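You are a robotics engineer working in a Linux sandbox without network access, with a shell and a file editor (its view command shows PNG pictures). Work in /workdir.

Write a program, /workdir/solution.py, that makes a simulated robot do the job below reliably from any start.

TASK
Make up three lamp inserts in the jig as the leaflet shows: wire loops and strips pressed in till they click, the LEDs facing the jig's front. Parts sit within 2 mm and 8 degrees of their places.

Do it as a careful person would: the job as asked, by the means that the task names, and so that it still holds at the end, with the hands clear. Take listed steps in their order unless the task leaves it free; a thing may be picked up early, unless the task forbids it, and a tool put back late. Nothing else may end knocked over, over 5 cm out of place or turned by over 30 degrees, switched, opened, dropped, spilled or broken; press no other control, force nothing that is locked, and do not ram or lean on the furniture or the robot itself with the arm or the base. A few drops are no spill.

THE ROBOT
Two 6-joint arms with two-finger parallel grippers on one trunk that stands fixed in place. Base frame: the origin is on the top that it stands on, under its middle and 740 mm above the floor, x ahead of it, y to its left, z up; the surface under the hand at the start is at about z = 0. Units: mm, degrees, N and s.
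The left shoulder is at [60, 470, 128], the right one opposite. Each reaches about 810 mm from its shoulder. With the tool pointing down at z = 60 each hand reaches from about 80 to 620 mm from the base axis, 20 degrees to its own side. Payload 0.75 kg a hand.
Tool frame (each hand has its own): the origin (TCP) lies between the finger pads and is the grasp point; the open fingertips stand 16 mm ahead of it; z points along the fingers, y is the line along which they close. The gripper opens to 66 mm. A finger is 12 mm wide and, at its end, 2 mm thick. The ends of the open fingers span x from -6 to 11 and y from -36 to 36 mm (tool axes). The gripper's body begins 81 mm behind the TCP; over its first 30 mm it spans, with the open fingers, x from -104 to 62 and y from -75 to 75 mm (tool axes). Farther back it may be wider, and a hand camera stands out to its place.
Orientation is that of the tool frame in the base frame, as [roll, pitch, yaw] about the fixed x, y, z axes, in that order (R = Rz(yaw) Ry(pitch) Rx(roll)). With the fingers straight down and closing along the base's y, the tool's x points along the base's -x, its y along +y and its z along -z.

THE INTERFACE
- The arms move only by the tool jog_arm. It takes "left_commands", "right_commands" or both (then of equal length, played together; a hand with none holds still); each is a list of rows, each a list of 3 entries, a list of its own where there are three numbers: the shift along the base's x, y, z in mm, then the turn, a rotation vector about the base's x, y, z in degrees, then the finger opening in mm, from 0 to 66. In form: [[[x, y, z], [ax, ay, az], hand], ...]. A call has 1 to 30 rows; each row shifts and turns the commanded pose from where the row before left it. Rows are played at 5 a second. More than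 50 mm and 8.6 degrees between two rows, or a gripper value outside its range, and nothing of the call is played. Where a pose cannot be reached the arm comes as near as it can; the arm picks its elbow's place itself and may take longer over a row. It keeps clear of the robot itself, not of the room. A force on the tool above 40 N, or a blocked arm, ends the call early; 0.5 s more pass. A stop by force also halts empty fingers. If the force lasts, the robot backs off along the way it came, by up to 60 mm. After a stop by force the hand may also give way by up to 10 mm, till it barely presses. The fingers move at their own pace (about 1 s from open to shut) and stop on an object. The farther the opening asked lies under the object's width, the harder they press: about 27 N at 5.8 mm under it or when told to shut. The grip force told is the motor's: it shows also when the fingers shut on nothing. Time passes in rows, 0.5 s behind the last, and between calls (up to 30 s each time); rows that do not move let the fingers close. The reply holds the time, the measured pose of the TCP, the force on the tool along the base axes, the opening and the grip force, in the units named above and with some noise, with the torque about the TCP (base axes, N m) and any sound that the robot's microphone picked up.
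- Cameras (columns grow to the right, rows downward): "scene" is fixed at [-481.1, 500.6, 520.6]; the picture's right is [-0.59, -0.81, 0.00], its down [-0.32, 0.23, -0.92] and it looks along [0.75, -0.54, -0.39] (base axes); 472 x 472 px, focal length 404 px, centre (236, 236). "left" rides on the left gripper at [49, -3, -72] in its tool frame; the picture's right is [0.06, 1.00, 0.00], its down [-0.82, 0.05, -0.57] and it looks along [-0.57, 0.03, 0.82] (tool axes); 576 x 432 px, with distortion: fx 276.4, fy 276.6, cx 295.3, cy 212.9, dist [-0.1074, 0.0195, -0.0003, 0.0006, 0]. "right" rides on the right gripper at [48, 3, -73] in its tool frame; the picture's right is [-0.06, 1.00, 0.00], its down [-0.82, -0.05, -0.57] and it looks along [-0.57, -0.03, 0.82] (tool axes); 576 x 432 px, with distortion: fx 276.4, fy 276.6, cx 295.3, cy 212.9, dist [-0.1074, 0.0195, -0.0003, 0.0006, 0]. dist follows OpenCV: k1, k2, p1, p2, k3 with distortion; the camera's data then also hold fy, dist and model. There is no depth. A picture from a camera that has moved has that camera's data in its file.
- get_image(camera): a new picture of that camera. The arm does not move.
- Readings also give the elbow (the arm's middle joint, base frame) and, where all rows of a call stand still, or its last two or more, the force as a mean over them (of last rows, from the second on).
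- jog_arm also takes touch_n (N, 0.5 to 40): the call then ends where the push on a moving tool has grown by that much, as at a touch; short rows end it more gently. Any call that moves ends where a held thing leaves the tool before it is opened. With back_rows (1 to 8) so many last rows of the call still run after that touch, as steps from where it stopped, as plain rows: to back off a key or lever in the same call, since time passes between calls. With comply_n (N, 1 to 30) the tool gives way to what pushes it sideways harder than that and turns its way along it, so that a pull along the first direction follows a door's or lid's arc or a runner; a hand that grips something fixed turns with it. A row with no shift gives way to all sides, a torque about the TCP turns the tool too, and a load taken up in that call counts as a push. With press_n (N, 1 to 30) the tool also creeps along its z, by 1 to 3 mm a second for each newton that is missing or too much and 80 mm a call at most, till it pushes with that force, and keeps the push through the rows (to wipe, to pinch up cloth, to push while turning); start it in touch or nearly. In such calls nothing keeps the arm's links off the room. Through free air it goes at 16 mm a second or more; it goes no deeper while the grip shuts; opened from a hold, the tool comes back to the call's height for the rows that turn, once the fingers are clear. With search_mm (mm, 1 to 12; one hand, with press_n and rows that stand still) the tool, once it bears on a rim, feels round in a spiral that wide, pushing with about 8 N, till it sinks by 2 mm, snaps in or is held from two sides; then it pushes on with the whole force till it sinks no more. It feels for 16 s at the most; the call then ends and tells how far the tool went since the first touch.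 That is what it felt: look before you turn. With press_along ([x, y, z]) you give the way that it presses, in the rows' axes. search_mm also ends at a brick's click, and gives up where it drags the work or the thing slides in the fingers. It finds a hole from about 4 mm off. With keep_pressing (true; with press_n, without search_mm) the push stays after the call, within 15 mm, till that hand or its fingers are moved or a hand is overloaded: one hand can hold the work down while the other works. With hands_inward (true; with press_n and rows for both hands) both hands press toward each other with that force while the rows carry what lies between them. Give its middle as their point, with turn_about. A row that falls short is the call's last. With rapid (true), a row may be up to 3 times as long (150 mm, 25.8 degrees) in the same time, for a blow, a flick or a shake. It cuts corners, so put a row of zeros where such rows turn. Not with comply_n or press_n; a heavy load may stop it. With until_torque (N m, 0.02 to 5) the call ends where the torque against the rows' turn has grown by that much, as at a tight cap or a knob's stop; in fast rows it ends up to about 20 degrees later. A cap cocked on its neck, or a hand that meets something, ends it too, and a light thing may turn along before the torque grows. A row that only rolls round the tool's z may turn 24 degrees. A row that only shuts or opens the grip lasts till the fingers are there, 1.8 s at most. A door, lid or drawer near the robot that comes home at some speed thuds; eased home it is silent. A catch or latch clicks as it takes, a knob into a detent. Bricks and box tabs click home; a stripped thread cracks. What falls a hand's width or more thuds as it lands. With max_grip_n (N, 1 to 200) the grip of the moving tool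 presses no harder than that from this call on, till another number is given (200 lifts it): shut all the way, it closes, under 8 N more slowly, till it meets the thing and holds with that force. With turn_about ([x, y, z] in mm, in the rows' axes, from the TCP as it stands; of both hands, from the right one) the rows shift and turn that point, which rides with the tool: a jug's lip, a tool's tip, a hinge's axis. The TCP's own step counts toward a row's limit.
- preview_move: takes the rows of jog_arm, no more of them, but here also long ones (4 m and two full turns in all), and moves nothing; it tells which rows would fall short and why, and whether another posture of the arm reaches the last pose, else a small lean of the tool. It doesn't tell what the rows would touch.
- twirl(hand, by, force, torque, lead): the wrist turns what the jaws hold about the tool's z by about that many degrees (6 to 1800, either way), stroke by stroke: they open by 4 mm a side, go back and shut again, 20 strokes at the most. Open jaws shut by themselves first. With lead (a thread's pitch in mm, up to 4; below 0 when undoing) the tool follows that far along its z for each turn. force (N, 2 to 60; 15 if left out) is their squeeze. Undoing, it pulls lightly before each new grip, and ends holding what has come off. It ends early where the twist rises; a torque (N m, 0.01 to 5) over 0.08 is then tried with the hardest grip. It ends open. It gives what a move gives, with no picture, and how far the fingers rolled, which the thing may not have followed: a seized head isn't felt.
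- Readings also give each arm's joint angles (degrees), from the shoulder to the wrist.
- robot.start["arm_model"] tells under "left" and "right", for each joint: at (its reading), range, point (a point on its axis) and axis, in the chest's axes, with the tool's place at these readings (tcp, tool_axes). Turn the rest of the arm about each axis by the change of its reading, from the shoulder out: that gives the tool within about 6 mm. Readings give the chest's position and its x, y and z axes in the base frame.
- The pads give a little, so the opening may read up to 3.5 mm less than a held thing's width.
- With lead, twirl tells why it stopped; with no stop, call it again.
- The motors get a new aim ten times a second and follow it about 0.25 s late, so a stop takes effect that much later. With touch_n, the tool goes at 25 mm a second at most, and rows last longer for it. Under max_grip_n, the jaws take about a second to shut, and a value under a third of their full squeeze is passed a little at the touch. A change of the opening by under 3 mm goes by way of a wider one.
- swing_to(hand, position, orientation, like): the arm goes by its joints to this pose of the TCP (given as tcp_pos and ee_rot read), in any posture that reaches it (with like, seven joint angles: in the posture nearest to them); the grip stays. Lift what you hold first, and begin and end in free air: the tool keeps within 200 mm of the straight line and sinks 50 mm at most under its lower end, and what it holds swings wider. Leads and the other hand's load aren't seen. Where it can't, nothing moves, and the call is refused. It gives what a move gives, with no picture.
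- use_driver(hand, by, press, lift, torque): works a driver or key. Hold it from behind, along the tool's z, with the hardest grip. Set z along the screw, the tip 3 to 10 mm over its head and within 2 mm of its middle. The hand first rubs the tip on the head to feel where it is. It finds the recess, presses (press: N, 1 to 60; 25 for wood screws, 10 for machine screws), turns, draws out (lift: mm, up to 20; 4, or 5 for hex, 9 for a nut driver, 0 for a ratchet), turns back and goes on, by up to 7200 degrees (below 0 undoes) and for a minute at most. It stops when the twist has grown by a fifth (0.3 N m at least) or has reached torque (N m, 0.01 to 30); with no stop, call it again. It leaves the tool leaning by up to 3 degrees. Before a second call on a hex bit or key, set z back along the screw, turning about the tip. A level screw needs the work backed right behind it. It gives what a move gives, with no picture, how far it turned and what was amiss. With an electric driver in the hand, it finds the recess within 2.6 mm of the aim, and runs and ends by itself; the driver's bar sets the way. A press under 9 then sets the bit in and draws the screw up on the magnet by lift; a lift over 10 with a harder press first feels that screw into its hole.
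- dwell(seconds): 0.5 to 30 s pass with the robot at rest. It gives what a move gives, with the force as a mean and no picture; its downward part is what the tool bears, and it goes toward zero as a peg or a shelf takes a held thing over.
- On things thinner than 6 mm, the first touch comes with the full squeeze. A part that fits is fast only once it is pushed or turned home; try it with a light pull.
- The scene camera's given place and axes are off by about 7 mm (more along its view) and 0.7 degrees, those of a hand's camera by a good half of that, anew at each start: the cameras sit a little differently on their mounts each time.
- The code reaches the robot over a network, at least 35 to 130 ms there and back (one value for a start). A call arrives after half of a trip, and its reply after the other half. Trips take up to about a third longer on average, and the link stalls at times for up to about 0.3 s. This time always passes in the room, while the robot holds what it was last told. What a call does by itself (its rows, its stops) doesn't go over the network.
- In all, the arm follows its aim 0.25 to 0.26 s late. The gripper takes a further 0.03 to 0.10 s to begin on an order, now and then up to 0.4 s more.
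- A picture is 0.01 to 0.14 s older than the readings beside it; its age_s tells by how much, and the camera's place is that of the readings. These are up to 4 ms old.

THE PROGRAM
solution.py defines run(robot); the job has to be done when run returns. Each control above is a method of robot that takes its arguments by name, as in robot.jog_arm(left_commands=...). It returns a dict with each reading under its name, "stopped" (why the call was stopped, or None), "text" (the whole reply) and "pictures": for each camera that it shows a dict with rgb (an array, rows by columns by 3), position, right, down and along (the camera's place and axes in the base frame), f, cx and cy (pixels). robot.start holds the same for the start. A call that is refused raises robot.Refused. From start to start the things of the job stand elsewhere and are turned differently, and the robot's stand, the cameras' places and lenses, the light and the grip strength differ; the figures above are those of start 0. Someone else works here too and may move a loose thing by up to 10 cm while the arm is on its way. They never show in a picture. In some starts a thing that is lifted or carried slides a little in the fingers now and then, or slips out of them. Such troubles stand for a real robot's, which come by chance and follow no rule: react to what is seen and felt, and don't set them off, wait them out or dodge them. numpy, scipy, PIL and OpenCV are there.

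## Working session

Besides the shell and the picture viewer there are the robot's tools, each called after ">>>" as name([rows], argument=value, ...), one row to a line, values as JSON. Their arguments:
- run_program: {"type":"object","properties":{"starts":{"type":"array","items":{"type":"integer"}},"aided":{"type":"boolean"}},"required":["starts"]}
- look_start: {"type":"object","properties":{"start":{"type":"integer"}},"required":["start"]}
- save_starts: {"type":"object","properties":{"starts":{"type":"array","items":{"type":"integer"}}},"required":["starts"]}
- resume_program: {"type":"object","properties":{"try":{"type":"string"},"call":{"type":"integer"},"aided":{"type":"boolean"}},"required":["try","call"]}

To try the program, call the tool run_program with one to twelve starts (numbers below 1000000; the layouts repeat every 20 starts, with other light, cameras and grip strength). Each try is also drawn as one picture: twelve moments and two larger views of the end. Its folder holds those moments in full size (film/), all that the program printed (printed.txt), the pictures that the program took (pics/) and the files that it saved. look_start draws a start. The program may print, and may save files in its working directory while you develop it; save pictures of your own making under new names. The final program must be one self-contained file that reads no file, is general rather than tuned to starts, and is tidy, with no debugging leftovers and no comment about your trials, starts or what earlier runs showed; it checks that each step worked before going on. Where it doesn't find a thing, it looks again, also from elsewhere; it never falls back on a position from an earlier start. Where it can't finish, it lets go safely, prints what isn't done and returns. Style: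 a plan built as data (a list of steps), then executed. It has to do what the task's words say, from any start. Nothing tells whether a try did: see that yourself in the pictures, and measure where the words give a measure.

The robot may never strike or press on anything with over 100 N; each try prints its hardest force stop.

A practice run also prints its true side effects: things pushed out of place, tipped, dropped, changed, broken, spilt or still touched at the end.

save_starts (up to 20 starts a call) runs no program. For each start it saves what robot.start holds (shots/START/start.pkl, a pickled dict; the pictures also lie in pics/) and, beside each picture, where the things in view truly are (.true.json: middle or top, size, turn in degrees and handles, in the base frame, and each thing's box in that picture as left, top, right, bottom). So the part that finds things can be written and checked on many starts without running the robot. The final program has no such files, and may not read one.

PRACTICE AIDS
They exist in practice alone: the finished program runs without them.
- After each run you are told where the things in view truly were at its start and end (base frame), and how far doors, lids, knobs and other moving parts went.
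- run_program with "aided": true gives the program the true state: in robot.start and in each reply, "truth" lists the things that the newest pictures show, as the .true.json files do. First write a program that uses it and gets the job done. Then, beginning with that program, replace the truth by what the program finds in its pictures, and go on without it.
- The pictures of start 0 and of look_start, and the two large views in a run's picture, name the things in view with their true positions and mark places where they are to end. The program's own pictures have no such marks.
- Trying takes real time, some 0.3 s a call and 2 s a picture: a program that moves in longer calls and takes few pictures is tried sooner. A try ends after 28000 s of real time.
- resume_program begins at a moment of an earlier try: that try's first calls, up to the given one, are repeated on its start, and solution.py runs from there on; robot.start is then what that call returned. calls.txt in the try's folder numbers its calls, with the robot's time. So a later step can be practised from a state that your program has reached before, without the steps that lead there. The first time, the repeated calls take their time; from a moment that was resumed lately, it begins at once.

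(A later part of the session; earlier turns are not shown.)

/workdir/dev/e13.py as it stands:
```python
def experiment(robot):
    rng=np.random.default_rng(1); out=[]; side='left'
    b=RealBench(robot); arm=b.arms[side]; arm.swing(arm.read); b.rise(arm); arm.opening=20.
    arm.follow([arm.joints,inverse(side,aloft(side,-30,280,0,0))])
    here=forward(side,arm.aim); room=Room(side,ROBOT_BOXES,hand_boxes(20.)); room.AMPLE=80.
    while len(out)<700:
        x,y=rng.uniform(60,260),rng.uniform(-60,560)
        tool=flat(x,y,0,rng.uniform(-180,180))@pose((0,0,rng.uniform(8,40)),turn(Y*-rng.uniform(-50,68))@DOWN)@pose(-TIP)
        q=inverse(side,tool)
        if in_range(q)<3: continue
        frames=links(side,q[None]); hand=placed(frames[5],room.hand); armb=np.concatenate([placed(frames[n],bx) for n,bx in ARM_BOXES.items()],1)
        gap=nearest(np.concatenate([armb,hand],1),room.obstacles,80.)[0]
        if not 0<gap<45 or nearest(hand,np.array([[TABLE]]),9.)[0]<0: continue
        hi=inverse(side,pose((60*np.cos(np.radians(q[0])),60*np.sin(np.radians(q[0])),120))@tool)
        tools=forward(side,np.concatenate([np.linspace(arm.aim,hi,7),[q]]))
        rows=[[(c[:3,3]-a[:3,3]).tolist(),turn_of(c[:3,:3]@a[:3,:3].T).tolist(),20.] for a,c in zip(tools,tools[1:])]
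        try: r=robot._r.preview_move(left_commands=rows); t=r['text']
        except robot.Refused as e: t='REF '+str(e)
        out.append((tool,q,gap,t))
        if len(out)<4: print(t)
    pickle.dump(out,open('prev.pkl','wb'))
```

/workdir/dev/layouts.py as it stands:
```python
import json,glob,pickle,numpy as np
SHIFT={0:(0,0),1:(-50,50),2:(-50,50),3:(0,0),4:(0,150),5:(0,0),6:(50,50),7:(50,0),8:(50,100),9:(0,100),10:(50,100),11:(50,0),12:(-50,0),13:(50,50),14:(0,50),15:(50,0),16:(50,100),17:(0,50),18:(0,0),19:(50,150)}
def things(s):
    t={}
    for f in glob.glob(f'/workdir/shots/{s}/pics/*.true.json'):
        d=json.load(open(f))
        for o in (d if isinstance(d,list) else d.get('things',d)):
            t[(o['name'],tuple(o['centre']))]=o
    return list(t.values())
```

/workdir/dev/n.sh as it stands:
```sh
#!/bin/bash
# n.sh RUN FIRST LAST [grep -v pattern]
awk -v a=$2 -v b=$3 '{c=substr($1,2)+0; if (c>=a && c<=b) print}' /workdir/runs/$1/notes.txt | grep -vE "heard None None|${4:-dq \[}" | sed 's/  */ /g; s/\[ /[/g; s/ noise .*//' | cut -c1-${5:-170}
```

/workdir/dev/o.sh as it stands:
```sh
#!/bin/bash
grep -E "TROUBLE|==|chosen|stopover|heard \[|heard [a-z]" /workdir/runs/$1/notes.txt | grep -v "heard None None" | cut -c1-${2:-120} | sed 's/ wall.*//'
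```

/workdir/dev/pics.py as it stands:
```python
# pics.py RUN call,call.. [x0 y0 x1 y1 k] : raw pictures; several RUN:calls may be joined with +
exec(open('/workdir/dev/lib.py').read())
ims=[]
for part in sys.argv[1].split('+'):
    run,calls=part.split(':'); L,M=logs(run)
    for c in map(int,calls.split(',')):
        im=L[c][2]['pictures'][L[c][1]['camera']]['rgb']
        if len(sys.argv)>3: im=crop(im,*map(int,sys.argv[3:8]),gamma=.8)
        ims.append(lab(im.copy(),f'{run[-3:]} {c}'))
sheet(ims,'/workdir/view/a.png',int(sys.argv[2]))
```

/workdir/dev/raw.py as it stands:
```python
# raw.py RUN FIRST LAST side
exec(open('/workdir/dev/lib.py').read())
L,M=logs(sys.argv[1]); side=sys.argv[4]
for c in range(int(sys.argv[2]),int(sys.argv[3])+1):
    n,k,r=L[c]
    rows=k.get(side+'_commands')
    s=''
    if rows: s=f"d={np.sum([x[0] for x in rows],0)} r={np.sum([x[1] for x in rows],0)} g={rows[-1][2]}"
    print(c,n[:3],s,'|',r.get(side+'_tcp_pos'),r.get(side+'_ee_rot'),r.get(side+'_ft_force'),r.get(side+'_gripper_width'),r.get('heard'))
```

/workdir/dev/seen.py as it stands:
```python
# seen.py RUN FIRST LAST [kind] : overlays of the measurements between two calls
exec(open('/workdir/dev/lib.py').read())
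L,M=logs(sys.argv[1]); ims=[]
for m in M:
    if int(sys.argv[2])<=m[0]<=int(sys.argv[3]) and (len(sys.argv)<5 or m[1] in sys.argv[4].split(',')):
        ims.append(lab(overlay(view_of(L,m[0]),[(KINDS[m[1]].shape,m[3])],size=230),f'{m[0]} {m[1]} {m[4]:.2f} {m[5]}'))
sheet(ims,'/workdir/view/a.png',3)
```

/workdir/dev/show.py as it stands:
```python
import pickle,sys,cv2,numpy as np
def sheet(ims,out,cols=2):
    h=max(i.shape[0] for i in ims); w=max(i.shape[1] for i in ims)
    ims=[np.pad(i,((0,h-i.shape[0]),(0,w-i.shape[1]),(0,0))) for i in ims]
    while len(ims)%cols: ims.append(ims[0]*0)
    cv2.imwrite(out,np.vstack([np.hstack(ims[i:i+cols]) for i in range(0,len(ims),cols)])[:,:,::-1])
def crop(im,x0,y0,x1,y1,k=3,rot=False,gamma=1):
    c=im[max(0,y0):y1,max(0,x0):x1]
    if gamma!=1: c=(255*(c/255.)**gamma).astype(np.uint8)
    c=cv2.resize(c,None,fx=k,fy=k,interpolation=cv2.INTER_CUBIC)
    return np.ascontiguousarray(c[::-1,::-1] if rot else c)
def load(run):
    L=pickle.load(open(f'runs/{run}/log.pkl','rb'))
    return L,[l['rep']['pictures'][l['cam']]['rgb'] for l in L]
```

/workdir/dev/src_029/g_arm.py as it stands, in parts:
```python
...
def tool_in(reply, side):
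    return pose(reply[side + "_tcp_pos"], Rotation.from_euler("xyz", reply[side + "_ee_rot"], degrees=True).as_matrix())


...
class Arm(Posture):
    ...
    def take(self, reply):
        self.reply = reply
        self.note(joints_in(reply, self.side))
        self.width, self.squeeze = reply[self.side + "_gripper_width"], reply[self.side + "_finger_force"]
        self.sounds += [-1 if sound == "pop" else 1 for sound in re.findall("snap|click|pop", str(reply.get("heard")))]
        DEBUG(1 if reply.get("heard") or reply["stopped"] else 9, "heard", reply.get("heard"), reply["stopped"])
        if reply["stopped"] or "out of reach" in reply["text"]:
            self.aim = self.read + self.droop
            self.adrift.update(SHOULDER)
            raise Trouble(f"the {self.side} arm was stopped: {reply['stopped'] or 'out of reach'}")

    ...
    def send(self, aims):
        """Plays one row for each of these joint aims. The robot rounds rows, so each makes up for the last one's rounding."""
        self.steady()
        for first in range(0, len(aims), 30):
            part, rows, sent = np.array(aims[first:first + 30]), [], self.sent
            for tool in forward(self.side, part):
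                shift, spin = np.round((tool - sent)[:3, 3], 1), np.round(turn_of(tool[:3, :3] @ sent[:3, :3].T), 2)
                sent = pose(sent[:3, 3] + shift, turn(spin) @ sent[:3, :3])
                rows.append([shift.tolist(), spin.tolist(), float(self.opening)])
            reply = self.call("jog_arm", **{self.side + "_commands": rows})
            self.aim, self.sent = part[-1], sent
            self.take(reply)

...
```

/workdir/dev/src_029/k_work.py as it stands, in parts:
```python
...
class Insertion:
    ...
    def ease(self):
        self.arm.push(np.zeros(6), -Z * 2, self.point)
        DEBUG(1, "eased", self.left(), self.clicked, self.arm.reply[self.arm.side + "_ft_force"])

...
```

```bash
cd /workdir && dev/n.sh 029_start50 222 277 'dq \[|step' 190
```

```text
[222] settled [0.07 0.01 -0.17 -0.11 -0.16 -0.02] 0
[223] shut 1.40 33.30 [0.02 0.05 0.17 0.11 -0.16 -0.01]
[224] vantage 195.00 17.91 29.93 60.00 0.00 12.00 [30.] [-84.78 9.82 125.95 90.75 45.04 -126.36]
[227] see loop True 0.52 inn [3.35 11.22 0.82 -1.85 -0.29 0.09] prior [3.32 3.41 3.98 2.6 0.93 1. ]
[227] see jig True 0.58 inn [0.76 4.91 -2.63 0.45 -0.06 0.45] prior [1.04 1.04 1.06 0.25 0.24 0.24]
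[227] see cap True 0.71 inn [0.42 -0.43 0.15 0.46 0.3 0.78] prior [0.65 0.45 0.64 0.73 0.73 1.17]
[228] see loop True 0.77 inn [0.18 -0.23 2.16 0.97 -0.17 -0.17] prior [0.26 1.24 1.12 2.14 0.64 0.65]
[228] see jig False 0.17 inn [-2.89 -0.19 -0.18 -0.15 0.63 -0.32] prior [3.09 1.68 1.43 0.36 0.57 0.72]
[228] see jig True 0.59 inn [-3.96 -12.11 -3.94 -2.2 0.81 0.09] prior [4.12 2.88 3.25 0.6 0.72 0.85]
[228] see cap True 0.73 inn [0.14 1.66 1.74 0.26 0.13 -0.19] prior [0.57 0.62 0.79 0.61 0.69 0.85]
[228] doubt [True True True] [0.37 0.79 0.86 2.06 0.67 0.73] pinch [2.22 0.07 -4.7 -0.19 1.01 0. ]
[230] settled [0.39 0.47 -0.23 0.15 -0.38 0.16] 1
[231] see loop True 0.64 inn [-0.09 -0.48 -0.24 0.13 -0.01 0.02] prior [0.83 1.1 1.16 2.2 0.68 0.73]
[231] see cap True 0.62 inn [0.05 -1.1 -0.45 0.28 0.34 0.28] prior [0.52 0.39 0.43 0.39 0.42 0.46]
[232] see loop True 0.74 inn [-0.04 -0.22 0.47 -0.41 0.29 -0.07] prior [0.21 0.8 0.75 2.13 0.57 0.63]
[232] see cap True 0.71 inn [-0.41 0.55 0.76 -0.11 -0.06 -0.07] prior [0.63 0.56 0.69 0.36 0.36 0.38]
[232] doubt [True True] [0.26 0.71 0.7 2.04 0.61 0.69] pinch [2.1 0.07 -5.07 -0.18 0.97 0. ]
[234] settled [-0.01 0.51 -0.87 0.22 0.06 -0.56] 2
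[235] press 0 [0.13 0.97 -3.98 0.47 0.06 -0.74] False [-3.9, -6.7, 0.9]
[236] press 0 [-0.32 0.09 -3.55 0.28 0.15 -0.53] False [-2.5, -5.7, 1.7]
[237] press 3 [-0.26 0.4 -3.34 0.46 0.37 -0.71] False [2.0, 1.4, 5.2]
[238] press 6 [-0.49 0.82 -3.14 0.8 0.59 -0.64] False [-3.7, -5.6, 5.9]
[239] press 9 [-0.74 1.19 -3.21 1.21 1.13 -0.84] False [-1.3, 0.1, 5.9]
[240] press 12 [-0.28 1.28 -2.79 1.66 1.51 -0.57] False [-3.4, -4.8, 12.2]
[241] eased [-0.64 0.95 -3.48 1.7 1.78 -0.64] False [3.5, 5.4, 2.5]
[242] see loop False 0.00 inn [0. 0. 0. 0. 0. 0.] prior [1.37 1.8 1.81 2.86 0.72 0.78]
[242] see loop False 0.00 inn [0. 0. 0. 0. 0. 0.] prior [2.72 4.74 4.47 6.66 1.03 1.1 ]
[242] see cap True 0.50 inn [0.1 -1.26 -0.53 0.23 0.58 -0.94] prior [0.51 0.4 0.43 0.33 0.37 0.39]
[243] see loop True 0.75 inn [-0.05 0.09 0.76 -1.15 0.21 0.01] prior [0.21 1.36 1.21 2.84 0.58 0.66]
[243] see cap False 0.71 inn [0.73 0.54 0.34 -0.1 -0.2 -4.02] prior [1.29 1.18 1.33 0.37 0.36 0.37]
[243] see cap True 0.71 inn [0.71 0.56 0.39 -0.16 -0.11 -4.31] prior [2.96 2.77 3.11 3.06 3.05 6.03]
[243] doubt [True True] [0.26 1.09 1.15 2.77 0.72 0.8 ] pinch [2.01 0.07 -5.22 -0.17 0.97 -0.01]
[243] press 0 [-1.36 -0.55 -3.33 1.94 1.81 -4.95] False [3.5, 5.4, 2.5]
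[244] press 0 [-1.25 -1.26 -3.76 1.66 1.11 -1.77] False [0.0, -2.6, 2.6]
[245] press 3 [-1.02 -0.48 -3.29 1.91 0.83 -0.31] False [-1.9, -5.4, 3.6]
[246] press 6 [-0.83 -0.36 -3.18 2.09 1. -0.08] False [-3.4, -6.3, 7.1]
[247] press 9 [-0.75 -0.39 -3.05 2.2 1.17 -0.24] False [-2.7, -3.2, 9.0]
[248] press 12 [-0.41 -0.2 -2.88 2.54 1.42 -0.37] False [-2.7, -2.0, 10.1]
[249] press 15 [0.19 -0.23 -2.79 2.8 1.72 -0.63] False [0.2, 0.8, 10.3]
[250] eased [0.11 -0.33 -3.36 2.8 1.85 -0.79] False [2.1, 4.8, 2.8]
[251] see loop False 0.00 inn [0. 0. 0. 0. 0. 0.] prior [1.75 2.22 2.36 3.41 0.82 0.94]
[251] see loop False 0.00 inn [0. 0. 0. 0. 0. 0.] prior [2.87 4.96 4.7 6.91 1.1 1.22]
[251] see cap True 0.58 inn [0.29 -1.11 -0.06 0.15 0.54 0.45] prior [1.21 1.13 1.34 0.62 0.67 0.76]
[252] see loop True 0.80 inn [-0.26 0.53 1.18 -0.38 0.68 0.08] prior [0.21 1.56 1.45 3.38 0.59 0.68]
[252] see cap True 0.70 inn [0.01 0.28 0.14 0.1 -0.1 -0.03] prior [1.3 1.21 1.34 0.51 0.48 0.5 ]
[252] doubt [True True] [0.26 1.07 1.36 2.58 0.65 0.75] pinch [1.87 0.05 -5.36 -0.1 0.8 -0.07]
[252] press 0 [0.04 -0.68 -3.51 2.54 1.94 -0.82] False [2.1, 4.8, 2.8]
[253] press 0 [0.04 -0.94 -3.69 2.44 1.83 -0.15] False [-2.7, -5.4, 2.0]
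[254] press 3 [-0.18 -1.05 -3.57 2.42 1.86 0.12] False [1.5, 1.1, 4.2]
[255] press 6 [-0.08 -0.61 -3.39 2.65 2.04 0.01] False [-3.4, -4.9, 5.7]
[256] press 9 [0.16 -0.73 -3.14 2.03 0.93 0.21] False [-0.5, 0.3, 10.4]
[257] press 12 [0.17 -0.64 -2.81 2.34 1.42 -0.1 ] False [0.8, 3.0, 14.0]
[258] press 15 [0.43 -0.39 -2.82 2.7 1.84 -0.43] False [0.0, 0.6, 10.7]
[259] press 18 [0.88 -0.51 -2.66 2.26 1.03 -0.4 ] False [-0.7, 1.1, 18.2]
[260] eased [0.7 -1.09 -3.45 2.22 1.2 -0.26] False [3.3, 4.7, 3.0]
[261] see loop False 0.00 inn [0. 0. 0. 0. 0. 0.] prior [1.54 2.01 2.18 3.28 0.8 0.94]
[261] see loop False 0.00 inn [0. 0. 0. 0. 0. 0.] prior [2.72 4.87 4.62 6.85 1.09 1.22]
[261] see cap True 0.55 inn [-0.01 -0.32 0.27 0.25 0.3 0.42] prior [0.93 0.6 0.59 0.44 0.53 0.6 ]
[262] see loop True 0.67 inn [-0.17 -0.67 0.73 -2.47 0.53 -0.01] prior [0.21 1.56 1.64 3.25 0.6 0.7 ]
[262] see cap True 0.68 inn [0.22 -0.27 0.18 0.16 -0. 0.01] prior [1.25 1.17 1.3 0.4 0.38 0.41]
[262] doubt [True True] [0.26 1.28 1.58 2.87 0.65 0.76] pinch [1.53 0.05 -5.48 -0.08 0.28 -0.09]
[265] see ring True 0.47 inn [-0.85 -1.86 -0.27 -0.16 0.54 0.5 ] prior [1.04 0.88 0.94 0.36 0.47 0.6 ]
[265] see cap True 0.67 inn [-0.06 0.82 0.34 0.42 -0.21 0.83] prior [0.59 0.59 0.75 1.04 1.04 2.02]
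[266] see ring True 0.64 inn [-0.49 -0.59 0.63 0.26 0.18 -0.17] prior [0.57 0.51 0.63 0.19 0.2 0.3 ]
[266] see cap True 0.65 inn [0.79 -0.48 0.16 0.34 0.32 0.15] prior [0.5 0.43 0.55 0.59 0.61 0.71]
[266] seated False True [0.26 0.5 -0.2 0.32 0.23 -3.3 ]
[266] TROUBLE the loop doesn't sit right
[266] == 8 back loop in the right ring wall 624
[269] see cap True 0.67 inn [0.97 2.29 3.48 -0.3 -0.2 -0.18] prior [6.03 5.62 5.12 1.21 1.21 1.3 ]
[269] see loop True 0.60 inn [-1.93 -0.85 0.2 0.52 -1.19 -1.77] prior [0.44 0.63 0.85 1.09 1.09 2.07]
[270] settled [1.09 -0.11 1.13 -0.24 -0.19 -0.09] 0
[271] see cap True 0.69 inn [0.5 0.08 0.15 -0.39 0.08 -0.15] prior [0.47 0.58 0.88 0.45 0.43 0.52]
[271] see loop True 0.62 inn [-0.07 0.18 -0.32 -0.22 0.11 0.69] prior [0.35 0.49 0.65 0.95 0.92 1.64]
[274] settled [0.38 0.43 -0.72 0.08 -0.08 0.21] 2
[275] shut 0.00 24.90 [0.61 0.34 0.56 -0.13 0.09 -0.19]
[276] TROUBLE the fingers didn't get hold of the loop
[277] == 8 back loop in the right ring wall 645
```

```bash
cd /workdir && dev/n.sh 029_start52 185 222 'dq \[|step' 190
```

```text
[187] see loop True 0.38 inn [0.33 4.75 5.25 1.67 0.07 -0. ] prior [3.58 3.56 4.09 2.61 0.91 1.01]
[187] see jig False 0.65 inn [0.29 -3.3 4.25 -0.46 -0.1 -0.24] prior [0.77 0.66 0.67 0.16 0.21 0.22]
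[187] see jig True 0.65 inn [0.23 -3.34 4.34 -0.49 -0.15 -0.26] prior [2.82 2.75 2.79 0.43 0.51 0.55]
[187] see cap True 0.75 inn [0.4 -0.28 0.51 0.28 0.2 -0.68] prior [0.62 0.6 0.62 0.74 0.75 1.17]
[188] see loop True 0.78 inn [0.26 0.33 0.86 0.08 -0.64 -0.05] prior [0.27 1.31 1.15 2.4 0.64 0.64]
[188] see jig True 0.81 inn [-0.61 -0.61 2.24 -0.05 0.31 -0.2 ] prior [2.72 2.31 1.98 0.46 0.54 0.74]
[188] see cap True 0.77 inn [-0.22 0.5 1.24 -0.04 0.2 0.39] prior [0.36 0.45 0.65 0.66 0.7 0.94]
[188] doubt [True True True] [0.35 0.71 0.8 2.13 0.67 0.73] pinch [0.69 0.03 -1.95 -0.16 1.66 0.08]
[191] settled [0.42 0.86 1.29 -0.18 0.06 -0.32] 2
[192] see loop True 0.49 inn [-0.3 -0.1 0.31 1.52 -0.1 0.09] prior [0.9 1.27 1.32 2.27 0.7 0.77]
[192] see cap True 0.74 inn [0.5 0.87 0.96 0.24 -0.14 0.36] prior [0.57 0.54 0.53 0.42 0.46 0.51]
[193] see loop True 0.81 inn [0.32 -0.04 0.09 -0.62 -0.18 -0.25] prior [0.22 0.74 0.76 2.18 0.57 0.63]
[193] see cap True 0.73 inn [0.66 0.96 1.06 -0.26 0.03 -0.27] prior [0.59 0.72 0.85 0.38 0.36 0.39]
[193] doubt [True True] [0.26 0.63 0.71 2.14 0.61 0.69] pinch [0.64 0.07 -1.98 -0.26 1.68 0.19]
[193] settled [-0.26 -0.15 0.88 -0.18 0.01 -0.28] 0
[194] press 0 [-0.15 -0.73 -3.08 -0.23 0.06 -0.31] False [-1.1, -3.4, 1.1]
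[195] press 0 [-0.69 -1.67 -1.48 -0.31 0.16 -0.25] False [-1.3, -4.5, 3.4]
[196] press 0 [-1.09 -3.04 -1.57 -0.29 0.04 -0.41] False [-3.5, -8.8, 10.0]
[197] press 3 [-0.97 -2.87 -1.98 -0.16 0.15 -0.58] False [0.0, 0.8, 3.1]
[198] heard snap None
[198] press 6 [-0.44 -0.52 -1.75 0.46 0.2 -0.86] True [0.0, -0.9, 2.5]
[199] eased [-0.34 -0.38 -1.75 0.54 0.17 -0.88] True [0.5, 0.6, 0.6]
[200] heard pop None
[201] press 0 [0.27 1.17 -1.14 0.95 0.08 -0.99] False [0.9, 1.9, 0.1]
[202] press 0 [-0.37 0.2 -1.33 0.72 0.18 -0.71] False [-2.2, -8.0, 4.7]
[203] press 3 [-0.46 0.17 -1.34 0.78 0.18 -0.58] False [-1.0, -3.8, 4.8]
[204] press 6 [-0.62 0.2 -1.26 0.89 0.44 -0.67] False [-1.4, -2.8, 6.8]
[205] press 9 [-0.64 0.32 -1.26 1.11 0.65 -0.7 ] False [-2.1, -4.6, 10.6]
[206] press 12 [-0.58 0.38 -1.29 1.28 0.91 -0.78] False [-0.5, -1.0, 13.9]
[207] eased [-0.58 0.5 -1.31 1.44 1.07 -1.13] False [0.4, 0.3, 0.3]
[210] see ring True 0.59 inn [-0.17 -0.47 -0.33 0.04 0.27 0.22] prior [0.59 0.66 0.73 0.3 0.35 0.43]
[210] see cap True 0.77 inn [-0.39 0.7 0.61 -0.21 -0.24 0.25] prior [0.48 0.52 0.68 1.04 1.04 2.02]
[211] see ring True 0.57 inn [-1.34 1.01 1.48 0.02 -0.24 0.03] prior [0.62 0.58 0.6 0.2 0.26 0.33]
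[211] see cap True 0.74 inn [-0.2 -0.07 0.65 0.51 0.07 -0.19] prior [0.55 0.56 0.59 0.59 0.58 0.66]
[211] seated False True [-0.36 0.16 0.16 -0.21 -0.31 0.48]
[211] TROUBLE the loop doesn't sit right
[211] == 6 back loop in the middle ring wall 528
[214] see cap True 0.63 inn [0.91 -3.06 -2.11 -0.55 -0.4 -0.17] prior [4.99 4.58 4.28 1.09 0.98 1.12]
[214] see loop True 0.86 inn [-0.11 0.16 -0.1 0.12 0.5 0.71] prior [0.45 0.74 1.08 1.11 1.11 2.09]
[215] settled [-0.5 -0.86 1.52 -0.55 -0.2 -0.03] 0
[216] see cap True 0.68 inn [0.56 0.71 -0.56 0.45 -0.22 -0.08] prior [0.41 0.63 1.05 0.48 0.46 0.58]
[216] see loop True 0.81 inn [-0.03 -0.09 0.06 -0.17 1. 2.39] prior [0.34 0.51 0.71 0.96 0.87 1.43]
[218] settled [-0.05 0.19 -0.39 0.16 -0.22 -0.25] 1
[219] shut 1.60 27.80 [0.25 -0.1 0.34 -0.15 0.15 0.3 ]
[219] press 0 [0.21 -0.16 -0.54 -0.14 -0.11 -1.15] False [-4.1, 7.5, -0.3]
[220] press 0 [-0.09 0.25 0.06 -0.12 0.07 -0.56] False [-3.5, 7.9, 5.4]
[221] press 0 [-0.35 0.45 0.06 -0.14 0.14 -0.53] False [-2.9, 8.8, 6.4]
[222] press 3 [-0.44 0.64 0.17 -0.16 0.29 -0.25] False [0.3, 0.9, 9.8]
```

```bash
cd /workdir && python3 dev/seen.py 029_start50 227 272 loop && cp view/a.png view/b.png; python3 dev/pics.py 029_start50:227,231,242,251,261,266 3 180 20 420 200 2
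```

```text
(no output)
```

View /workdir/view/a.png

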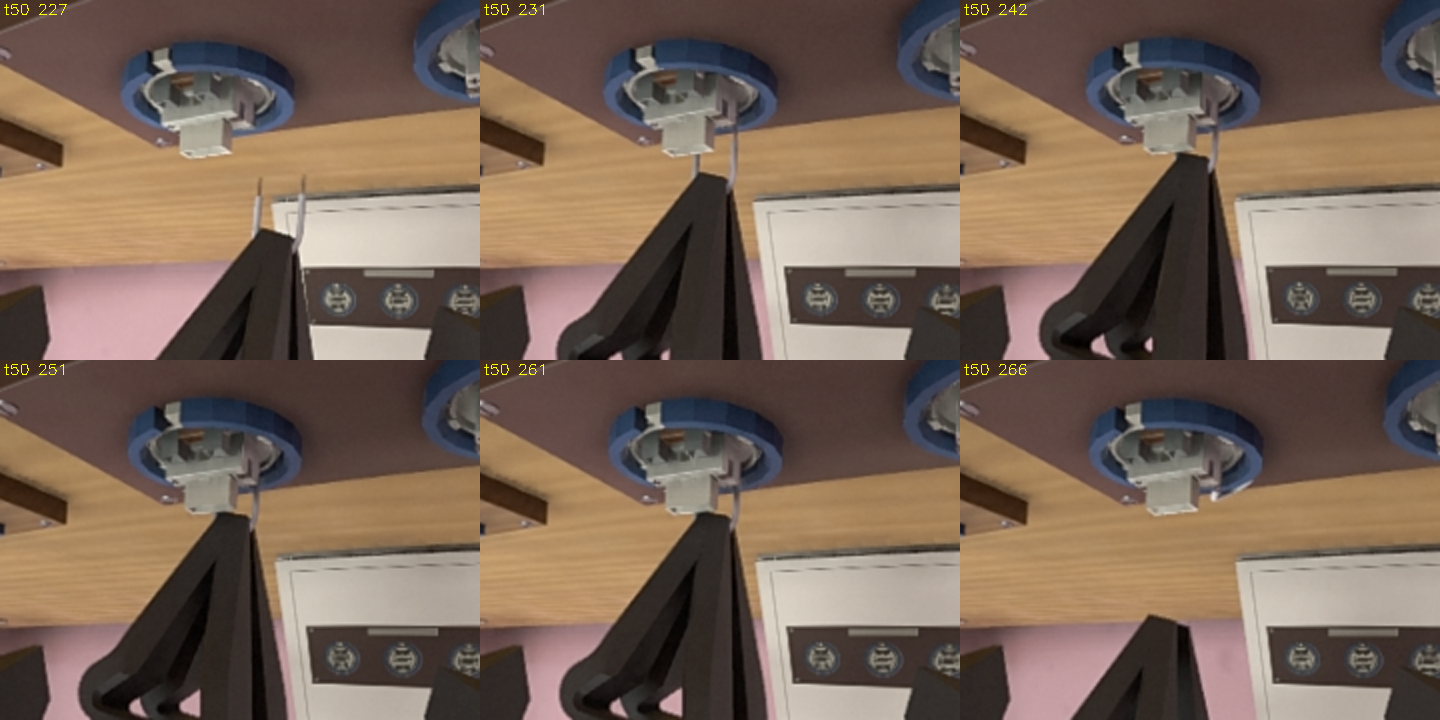

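View /workdir/view/b.png

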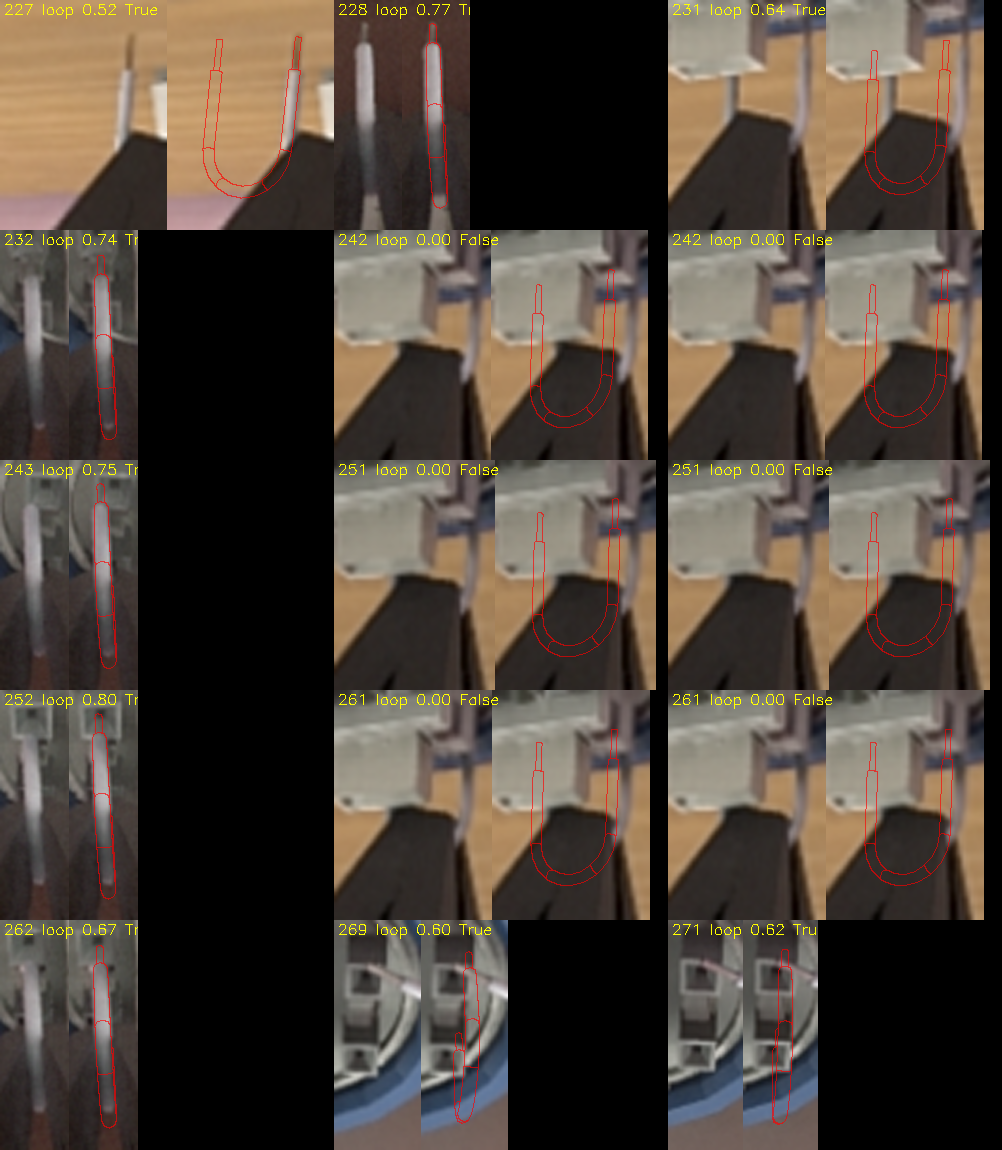

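```bash
cd /workdir && python3 dev/raw.py 029_start52 193 208 right | cut -c1-200; python3 dev/pics.py 029_start52:187,192,193,210,211,214 3 180 0 420 180 2
```

```text
193 get  | None None None None None
194 jog d=[-0.5 -0.9 -6.8] r=[-0.75  0.34 -0.24] g=0.0 | [208.4, -2.0, 53.1] [179.7, 17.1, -89.0] [-1.1, -3.4, 1.1] 1.6 None
195 jog d=[ 0.3  1.2 -1.9] r=[ 0.17 -0.06 -0.2 ] g=0.0 | [208.9, -1.1, 51.5] [179.8, 17.2, -89.0] [-1.3, -4.5, 3.4] 1.6 None
196 jog d=[ 0.   0.1 -1.7] r=[-0.17  0.    0.  ] g=0.0 | [209.4, 0.3, 51.6] [179.6, 17.2, -88.9] [-3.5, -8.8, 10.0] 1.6 None
197 jog d=[-0.2 -1.9  3.4] r=[-0.45  0.05  0.39] g=0.0 | [209.2, 0.2, 52.0] [179.7, 17.1, -88.7] [0.0, 0.8, 3.1] 1.6 None
198 jog d=[-0.4 -2.7 -4.1] r=[-0.95 -0.05  0.22] g=0.0 | [208.6, -1.8, 51.8] [179.8, 16.4, -88.4] [0.0, -0.9, 2.5] 1.6 snap
199 jog d=[0.5 3.2 6.2] r=[ 0.98 -0.38  0.29] g=0.0 | [208.5, -1.9, 51.8] [179.8, 16.3, -88.4] [0.5, 0.6, 0.6] 1.6 None
200 jog d=[0. 0. 0.] r=[0. 0. 0.] g=8.9 | [207.9, -3.2, 51.2] [179.7, 16.0, -88.3] [-1.1, -1.1, 0.3] 9.0 pop
201 jog d=[0. 0. 0.] r=[0. 0. 0.] g=0.0 | [207.9, -3.2, 51.2] [179.7, 16.0, -88.3] [0.9, 1.9, 0.1] 1.2 None
202 jog d=[-0.3  0.4 -5.8] r=[-0.52  0.46 -0.63] g=0.0 | [208.5, -2.4, 51.4] [179.8, 16.2, -88.6] [-2.2, -8.0, 4.7] 1.2 None
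203 jog d=[-0.2 -2.7 -2.1] r=[-0.68 -0.06  0.14] g=0.0 | [208.6, -2.3, 51.4] [179.7, 16.1, -88.7] [-1.0, -3.8, 4.8] 1.2 None
204 jog d=[-0.2 -2.6 -4.4] r=[-0.88  0.03  0.09] g=0.0 | [208.6, -2.3, 51.3] [180.0, 16.0, -88.6] [-1.4, -2.8, 6.8] 1.2 None
205 jog d=[-0.4 -2.7 -4.4] r=[-0.94 -0.16  0.14] g=0.0 | [208.5, -2.3, 51.3] [-179.8, 15.7, -88.5] [-2.1, -4.6, 10.6] 1.2 None
206 jog d=[-0.6 -2.7 -4.2] r=[-1.02 -0.08  0.11] g=0.0 | [208.3, -2.3, 51.3] [-179.5, 15.6, -88.3] [-0.5, -1.0, 13.9] 1.2 None
207 jog d=[ 1.3  9.8 20.4] r=[ 3.22 -0.84  0.08] g=0.0 | [208.2, -2.3, 51.3] [-179.4, 15.4, -87.9] [0.4, 0.3, 0.3] 1.2 None
208 jog d=[0. 0. 0.] r=[0. 0. 0.] g=8.9 | [208.0, -1.9, 51.2] [-179.6, 15.5, -88.5] [0.2, 3.3, 1.1] 8.3 None
```

View /workdir/view/a.png

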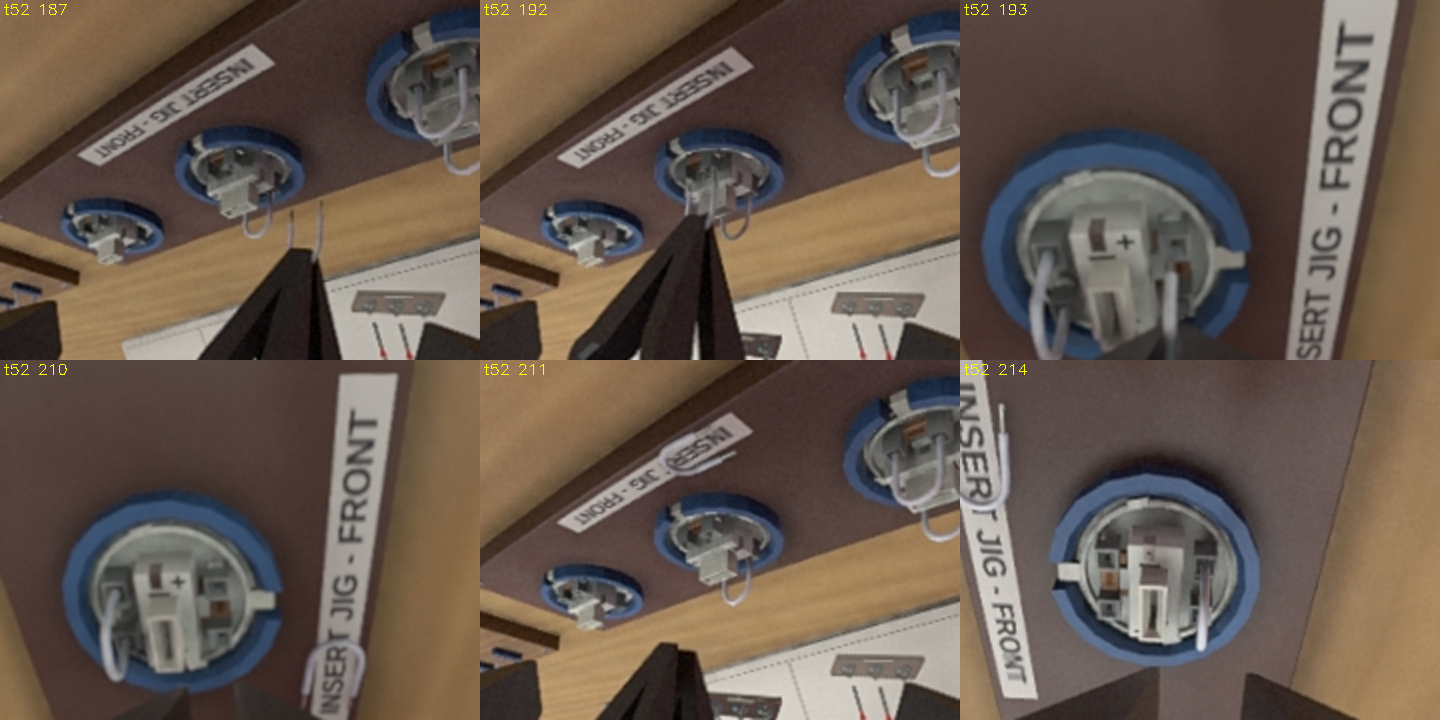

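```bash
cd /workdir && cat > dev/pops.py <<'E'
exec(open('/workdir/dev/lib.py').read())
import re
for f in sorted(sum((glob.glob(f'/workdir/runs/{r}*/log.pkl') for r in sys.argv[1:]),[])):
    L,M=pickle.load(open(f,'rb')); notes=open(f.replace('log.pkl','notes.txt')).read()
    for c,(n,k,r) in L.items():
        if r.get('heard')=='snap' and n=='jog_arm':
            side='left' if 'left_commands' in k else 'right'
            fz,zs=[],[]; d=c
            while d in L and L[d][0]=='jog_arm' and L[d][1].get(side+'_commands',[[0,0,1]])[-1][2]==0:
                fz.append(L[d][2][side+'_ft_force'][2]); zs.append(L[d][2][side+'_tcp_pos'][2]); d+=1
            if d not in L or L[d][0]!='jog_arm' or side+'_commands' not in L[d][1]: continue
            z0=L[c-1][2].get(side+'_tcp_pos',[0,0,np.nan])[2]
            jump=np.array(L[d][2][side+'_tcp_pos'])-L[d-1][2][side+'_tcp_pos']
            pops=[e-c for e in range(c,d+2) if e in L and 'pop' in str(L[e][2].get('heard'))]
            print(f.split('/')[-2][1:].replace('_start',':'),c,'loop' if r[side+'_gripper_width']>1 else 'strip','F',np.round(fz).astype(int),'dz',np.round(np.array(zs)-z0,1),'jump',jump.round(1),'POP '+str(pops) if pops else '')
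E
python3 dev/pops.py 027 029 > /tmp/pops.txt; wc -l /tmp/pops.txt; grep POP /tmp/pops.txt; echo; awk '{s=$0; sub(/.*F \[/,"",s); sub(/\].*/,"",s); n=split(s,a," "); print n}' /tmp/pops.txt | sort | uniq -c;  grep -E "F \[ *-?[0-9]+ +-?[0-9]+\]" /tmp/pops.txt | head -40
```

```text
179 /tmp/pops.txt
29:48 291 loop F [2 2 0 5 0] dz [-2.1 -2.1 -2.1 -2.3 -1.9] jump [0.6 0.3 0.1] POP [2]
29:48 391 strip F [ 6 10  5] dz [-1.5 -1.7 -1.3] jump [-0.4 -0.2  0.5] POP [3]
29:49 183 loop F [ 2  0 -2] dz [-1.  -1.  -0.9] jump [ 0.  -0.2  0. ] POP [3]
29:52 198 loop F [2 1] dz [-0.2 -0.2] jump [-0.6 -1.3 -0.6] POP [2]

      5 2
    147 3
     26 4
      1 5
27:24 1252 loop F [2 0] dz [-0.6 -0.7] jump [-0.3  0.7  0.9] 
27:30 172 loop F [ 0 -1] dz [-0.4 -0.4] jump [ 0.  -0.7 -0.7] 
29:48 294 loop F [5 0] dz [-0.2  0.2] jump [0.6 0.3 0.1] 
29:52 198 loop F [2 1] dz [-0.2 -0.2] jump [-0.6 -1.3 -0.6] POP [2]
29:52 776 loop F [5 2] dz [-0.2 -0.1] jump [ 0.6  0.3 -0.5] 
```

```bash
cd /workdir && grep -E "29:(42|43|44|46|48|49)" /tmp/pops.txt | cut -c1-110; dev/n.sh 029_start48 384 403 'dq \[|step|see' 150;  dev/n.sh 029_start49 180 195 'dq \[|step|see' 150
```

```text
29:42 144 loop F [3 2 3] dz [-1.4 -1.4 -1.1] jump [0.6 1.2 0.2] 
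29:42 169 loop F [2 1 1] dz [-1.6 -1.7 -1.7] jump [-0.5 -0.4 -0.3] 
29:42 200 loop F [4 5 2] dz [-0.7 -0.9 -0.9] jump [0.2 0.  0. ] 
29:42 233 loop F [ 1  2 -1] dz [-0.9 -1.2 -1.2] jump [ 0.3 -1.8 -0.4] 
29:42 259 loop F [2 5 3] dz [-1.6 -1.8 -1.7] jump [0.2 0.5 0.1] 
29:42 291 loop F [2 4 1] dz [-3.8 -3.8 -3.8] jump [0.2 0.5 0.1] 
29:42 325 strip F [4 1 1] dz [-0.9 -0.9 -0.8] jump [ 0.1  0.  -0.2] 
29:42 357 strip F [4 5 2] dz [-1.1 -1.3 -1.2] jump [ 0.8  0.6 -0.7] 
29:42 389 strip F [ 3  4 -1] dz [-2.3 -2.7 -2.6] jump [ 0.2  0.5 -0.3] 
29:43 117 loop F [ 2  2 -1] dz [nan nan nan] jump [-0.1 -0.4 -0.3] 
29:43 144 loop F [2 6 2] dz [-1.4 -1.6 -1.5] jump [0.3 0.2 0.4] 
29:43 170 loop F [1 4 6 2] dz [-1.8 -2.6 -2.7 -2.6] jump [0.1 0.3 0.1] 
29:43 194 loop F [2 7 1] dz [-1.7 -1.8 -1.7] jump [-0.2  0.   0.1] 
29:43 221 loop F [2 4 5 3] dz [-2.1 -3.2 -3.2 -3.2] jump [ 0.4  0.7 -0.1] 
29:43 247 loop F [4 7 2] dz [-1.8 -1.8 -1.8] jump [-0.5 -0.1 -0.1] 
29:43 276 strip F [5 2 1] dz [-0.7 -1.1 -0.9] jump [ 0.1  0.6 -1. ] 
29:43 307 strip F [4 5 0] dz [-1.2 -1.6 -1.4] jump [ 0.6 -0.6  0.9] 
29:43 335 strip F [4 6 0] dz [-0.9 -1.1 -0.8] jump [ 0.7  0.9 -1. ] 
29:44 110 loop F [4 7 5] dz [-1.  -1.2 -1.3] jump [ 0.3 -1.2 -0.5] 
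29:44 132 loop F [ 6 10  6] dz [-1.3 -1.3 -1.3] jump [-0.9 -0.6 -0.5] 
29:44 161 loop F [3 2 1] dz [-1.2 -1.4 -1.1] jump [-0.5 -0.3 -0.5] 
29:44 193 loop F [2 8 1] dz [-0.5 -0.9 -0.8] jump [ 0.1 -1.1 -0.9] 
29:44 218 loop F [0 4 1] dz [-2.  -2.4 -2.2] jump [ 0.4 -0.1  0.2] 
29:44 242 loop F [3 2 0] dz [-6.7 -7.  -7. ] jump [-0.1 -0.4 -0.2] 
29:44 273 strip F [3 6 2] dz [-1.3 -1.6 -1.5] jump [-1.2  1.  -0.9] 
29:44 303 strip F [4 6 2 0] dz [-0.7 -1.4 -1.3 -1.2] jump [-0.2  1.  -1.6] 
29:44 334 strip F [4 7 2] dz [-2.  -2.3 -2.1] jump [-1.1  1.6 -2. ] 
29:46 114 loop F [4 5 4 2] dz [-1.6 -2.4 -2.4 -2.2] jump [0.1 0.7 0.5] 
29:46 144 loop F [3 5 2] dz [-1.  -1.2 -1.2] jump [-1.2 -1.8 -1.1] 
29:46 190 loop F [1 4 3 1] dz [-0.7 -1.5 -1.5 -1.4] jump [0.1 0.3 0.2] 
29:46 218 loop F [1 2 2] dz [-1.3 -1.4 -1.4] jump [-1.  -1.3 -0.1] 
29:46 245 loop F [3 4 0] dz [-0.9 -1.1 -1. ] jump [0.6 0.5 0.1] 
29:46 270 loop F [4 5 4] dz [-0.9 -1.1 -1. ] jump [ 0.8 -0.1 -0.1] 
29:46 299 strip F [4 2 1] dz [-0.9 -1.  -0.8] jump [-0.3  0.5 -1.2] 
29:46 331 strip F [6 8 2] dz [-1.3 -1.5 -1.2] jump [ 1.2  0.7 -0.8] 
29:46 363 strip F [6 6 3] dz [-0.9 -0.9 -0.7] jump [-0.9  1.1 -2. ] 
29:48 144 loop F [1 5 3 1] dz [-7.7 -8.3 -8.3 -8.1] jump [ 2.8 -0.8  0.4] 
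29:48 174 loop F [4 2 2 1] dz [-0.4 -1.4 -1.5 -1.3] jump [ 0.4 -0.8 -1.5] 
29:48 205 loop F [2 2 2] dz [-1.3 -1.2 -1.2] jump [-0.4  0.1  0.4] 
29:48 233 loop F [ 5 -1  1] dz [-0.8 -0.6  0.7] jump [ 1.1 -0.3 -0.5] 
29:48 259 loop F [4 2 3] dz [-1.  -1.3 -1.3] jump [0.1 0.  0.1] 
29:48 291 loop F [2 2 0 5 0] dz [-2.1 -2.1 -2.1 -2.3 -1.9] jump [0.6 0.3 0.1] POP [2]
29:48 294 loop F [5 0] dz [-0.2  0.2] jump [0.6 0.3 0.1] 
29:48 330 strip F [4 3 2] dz [-1.1 -1.3 -1.2] jump [-0.2  1.1 -1.8] 
29:48 363 strip F [5 8 4] dz [-0.8 -1.3 -1.2] jump [ 0.6  0.6 -1.3] 
29:48 391 strip F [ 6 10  5] dz [-1.5 -1.7 -1.3] jump [-0.4 -0.2  0.5] POP [3]
29:48 395 strip F [ 1 10  2] dz [-0.1 -0.2 -0.3] jump [-0.8  1.2 -1.7] 
29:49 128 loop F [0 1 1] dz [-2.2 -2.4 -2.2] jump [ 0.7 -1.1 -2.4] 
29:49 158 loop F [1 2 2] dz [-1.1 -1.1 -1. ] jump [-0.1  0.  -1.2] 
29:49 183 loop F [ 2  0 -2] dz [-1.  -1.  -0.9] jump [ 0.  -0.2  0. ] POP [3]
29:49 187 loop F [1 1 0] dz [0. 0. 0.] jump [ 0.4 -0.2 -0.3] 
29:49 212 loop F [4 5 1] dz [-1.1 -1.2 -1. ] jump [0.7 0.1 0. ] 
29:49 240 loop F [1 4 2] dz [-0.7 -0.9 -0.9] jump [0.5 0.5 0. ] 
29:49 271 loop F [2 5 6 1] dz [-0.6 -1.2 -1.2 -1.2] jump [-0.4 -0.4 -0.1] 
29:49 302 strip F [4 8 3] dz [-1.  -1.3 -1.1] jump [ 0.1  0.1 -0.2] 
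29:49 334 strip F [2 7 9 1] dz [-2.  -3.2 -3.  -2.6] jump [ 0.   0.6 -0.7] 
29:49 366 strip F [5 6 4] dz [-1.8 -2.  -1.8] jump [-0.5  1.3 -1.9] 
[384] settled [-0.62 0.13 -1.23 0.11 0.38 -0.27] 1
[386] doubt [True True] [0.27 0.39 0.31 0.66 0.42 0.71] pinch [-2.25 0.02 0.14 0.08 -0.74 -0.43]
[387] settled [-0.43 0.16 -0.2 -0.24 -0.32 -0.52] 1
[388] press 0 [0.99 -0.07 -5.31 -0.34 -1.22 -0.82] False [-2.4, 1.4, 3.1]
[389] press 0 [1.57 -0.41 -3.37 -0.46 -1.45 -0.78] False [-1.9, -0.5, 3.7]
[390] press 0 [0.06 0.26 -0.98 -0.32 -1.06 -0.59] False [1.2, -0.8, 2.9]
[391] heard snap None
[391] press 0 [-0.22 0.66 0.49 0. -1.16 -0.55] True [-4.5, 2.7, 5.8]
[392] press 3 [-0.14 0.4 0.69 -0.11 -0.83 -0.25] True [-1.6, -0.2, 9.6]
[393] eased [0.53 -0.07 0.32 -0.28 -0.65 0.14] True [1.4, -1.6, 4.8]
[394] heard pop None
[395] heard snap None
[395] press 0 [0.66 0.24 -0.09 -0.19 -0.66 0.2 ] True [0.2, 0.0, 1.0]
[396] press 3 [0.64 -0.18 0.03 -0.34 -0.23 0.74] True [-3.2, 0.2, 9.5]
[397] eased [1.09 -0.82 0.15 -0.55 -0.46 0.64] True [0.6, -1.8, 1.9]
[401] seated True True [0.36 0.1 -0.12 0.43 0.14 -1.59]
[180] settled [0.08 -0.37 0.24 -0.07 -0.11 -0.18] 1
[181] press 0 [0.92 0.36 -2.78 0.21 -0.28 -0.38] False [-3.5, -8.2, 0.7]
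[182] press 0 [0.68 0.3 -0.87 0.28 -0.38 -0.17] False [-4.4, -11.2, 1.4]
[183] heard snap None
[183] press 0 [0.14 -0.13 0.09 0.23 -0.26 -0.13] True [-5.7, -11.0, 1.9]
[184] press 3 [-0.02 0.47 0.14 0.45 -0.23 -0.31] True [-3.0, -6.1, 0.2]
[185] eased [-0.02 0.5 0.03 0.51 -0.19 -0.29] True [-1.8, -2.8, -1.5]
[186] heard pop None
[187] heard snap None
[187] press 0 [-0.04 0.65 0.04 0.5 -0.2 -0.26] True [1.8, 5.1, 1.4]
[188] press 3 [-0.14 1.02 0.02 0.66 -0.06 -0.23] True [1.0, 3.1, 0.8]
[189] eased [-0.08 0.93 0.01 0.68 0.04 -0.31] True [0.1, 0.6, 0.5]
[193] seated True True [0.22 0.46 -0.2 -0.15 -0.03 -0.73]
[193] == 7 front loop in the middle ring wall 483
[193] chosen loop 0.07 right [243.47 -127.37 11.98] 1.90 0.06
```

```bash
cd /workdir && cat > dev/p1.py <<'E'
Z0=[0,0,0]
def go(robot,g,shift=Z0,**k):
    r=robot.jog_arm(**{SIDE+'_commands':[[shift,Z0,g]]},**k)
    print(g,k,r[SIDE+'_tcp_pos'],r[SIDE+'_ft_force'],r[SIDE+'_gripper_width'],r[SIDE+'_finger_force'],r.get('heard'),r['stopped'],r['time_s'])
    return r
def run(robot):
    for step in STEPS: go(robot,step[0],**(step[1] if len(step)>1 else {}))
    robot.get_image(camera='left')
E
cat > dev/p.sh <<'E'
#!/bin/bash
cd /workdir; { echo "SIDE='$1'; STEPS=$2"; cat dev/p1.py; } > solution.py
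E
chmod +x dev/p.sh; dev/p.sh right "[(0,),(0,),(8.9,),(8.9,)]"
```

```text
(no output)
```

>>> resume_program(try="029_start52", call=199)

```text
start 52: the program ran to its end; ended at 305 s after 5 calls; force stops 0; side effects: ins wire6 is still touched; picture: runs/030_start52/film.png
truly, at the start (base frame, mm): switch cap middle [427.0, 254.0, 11.0], turned 134.0 degrees; switch cap middle [-15.0, 329.0, 11.0], turned -173.0 degrees; wire loop middle [189.0, -229.0, 24.0], turned -90.0 degrees; wire loop middle [189.0, -274.0, 24.0], turned -90.0 degrees; light strip middle [317.0, 348.0, 156.0], turned 180.0 degrees; wire loop middle [189.0, -319.0, 24.0], turned -90.0 degrees; wire loop middle [241.0, -229.0, 24.0], turned -90.0 degrees; light strip middle [317.0, 290.0, 156.0], turned 180.0 degrees; wire loop middle [241.0, -274.0, 24.0], turned -90.0 degrees; wire loop middle [241.0, -321.0, 24.0], turned -90.0 degrees; light strip middle [317.0, 232.0, 156.0], turned 180.0 degrees; insert leaflet middle [483.0, -133.0, 133.0], turned -82.0 degrees; led stick middle [307.0, -532.0, 44.0], turned -90.0 degrees; battery middle [263.0, -532.0, 35.0], turned -90.0 degrees; led stick middle [307.0, -580.0, 44.0], turned -90.0 degrees; battery middle [263.0, -580.0, 35.0], turned -90.0 degrees
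truly, at the end (base frame, mm): switch cap middle [217.0, 90.0, 23.0], turned 178.0 degrees; switch cap middle [216.0, -1.0, 22.0], turned -179.0 degrees; switch cap middle [216.0, -90.0, 23.0], turned -179.0 degrees; wire loop middle [231.0, 0.0, 28.0], turned 2.0 degrees; wire loop middle [207.0, 91.0, 28.0], turned 0.0 degrees; wire loop middle [231.0, 90.0, 28.0], turned 0.0 degrees; wire loop middle [241.0, -229.0, 24.0], turned -90.0 degrees; wire loop middle [241.0, -274.0, 24.0], turned -90.0 degrees; wire loop middle [205.0, 7.0, 28.0], turned 1.0 degrees; insert leaflet middle [483.0, -133.0, 133.0], turned -82.0 degrees
0 {} [208.7, -1.8, 51.8] [-0.4, -0.1, -0.8] 1.6 28.0 None None 302.1
0 {} [208.7, -1.8, 51.8] [1.1, 1.3, -1.2] 1.6 28.4 None None 303.0
8.9 {} [207.9, -3.4, 51.5] [0.7, -0.2, -0.7] 9.0 0.0 pop None 304.1
8.9 {} [207.9, -3.4, 51.5] [0.5, -1.0, -0.5] 9.0 0.0 None None 304.9
```

```bash
cd /workdir && cat > dev/p1.py <<'E'
Z0=[0,0,0]
def truth(robot):
    r=robot.get_image(camera='left' if SIDE=='right' else 'right')
    for o in r.get('truth',[]):
        c=o.get('centre') or o.get('middle')
        if o['name'] in NAMES and abs(c[0]-XY[0])<25 and abs(c[1]-XY[1])<30: print('     ',{k:v for k,v in o.items() if 'box' not in k})
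def go(robot,g,shift=Z0,**k):
    r=robot.jog_arm(**{SIDE+'_commands':[[shift,Z0,g]]},**k)
    print(g,k,r[SIDE+'_tcp_pos'],r[SIDE+'_ft_force'],r[SIDE+'_gripper_width'],r[SIDE+'_finger_force'],r.get('heard'),r['stopped'],r['time_s'])
    truth(robot)
    return r
def run(robot):
    truth(robot)
    for step in STEPS: go(robot,step[0],**(step[1] if len(step)>1 else {}))
E
dev/p.sh right "[(0,dict(max_grip_n=10)),(0,dict(max_grip_n=4)),(0,dict(max_grip_n=1)),(8.9,)]; XY=(207,0); NAMES=('wire loop','switch cap')"
```

```text
(no output)
```

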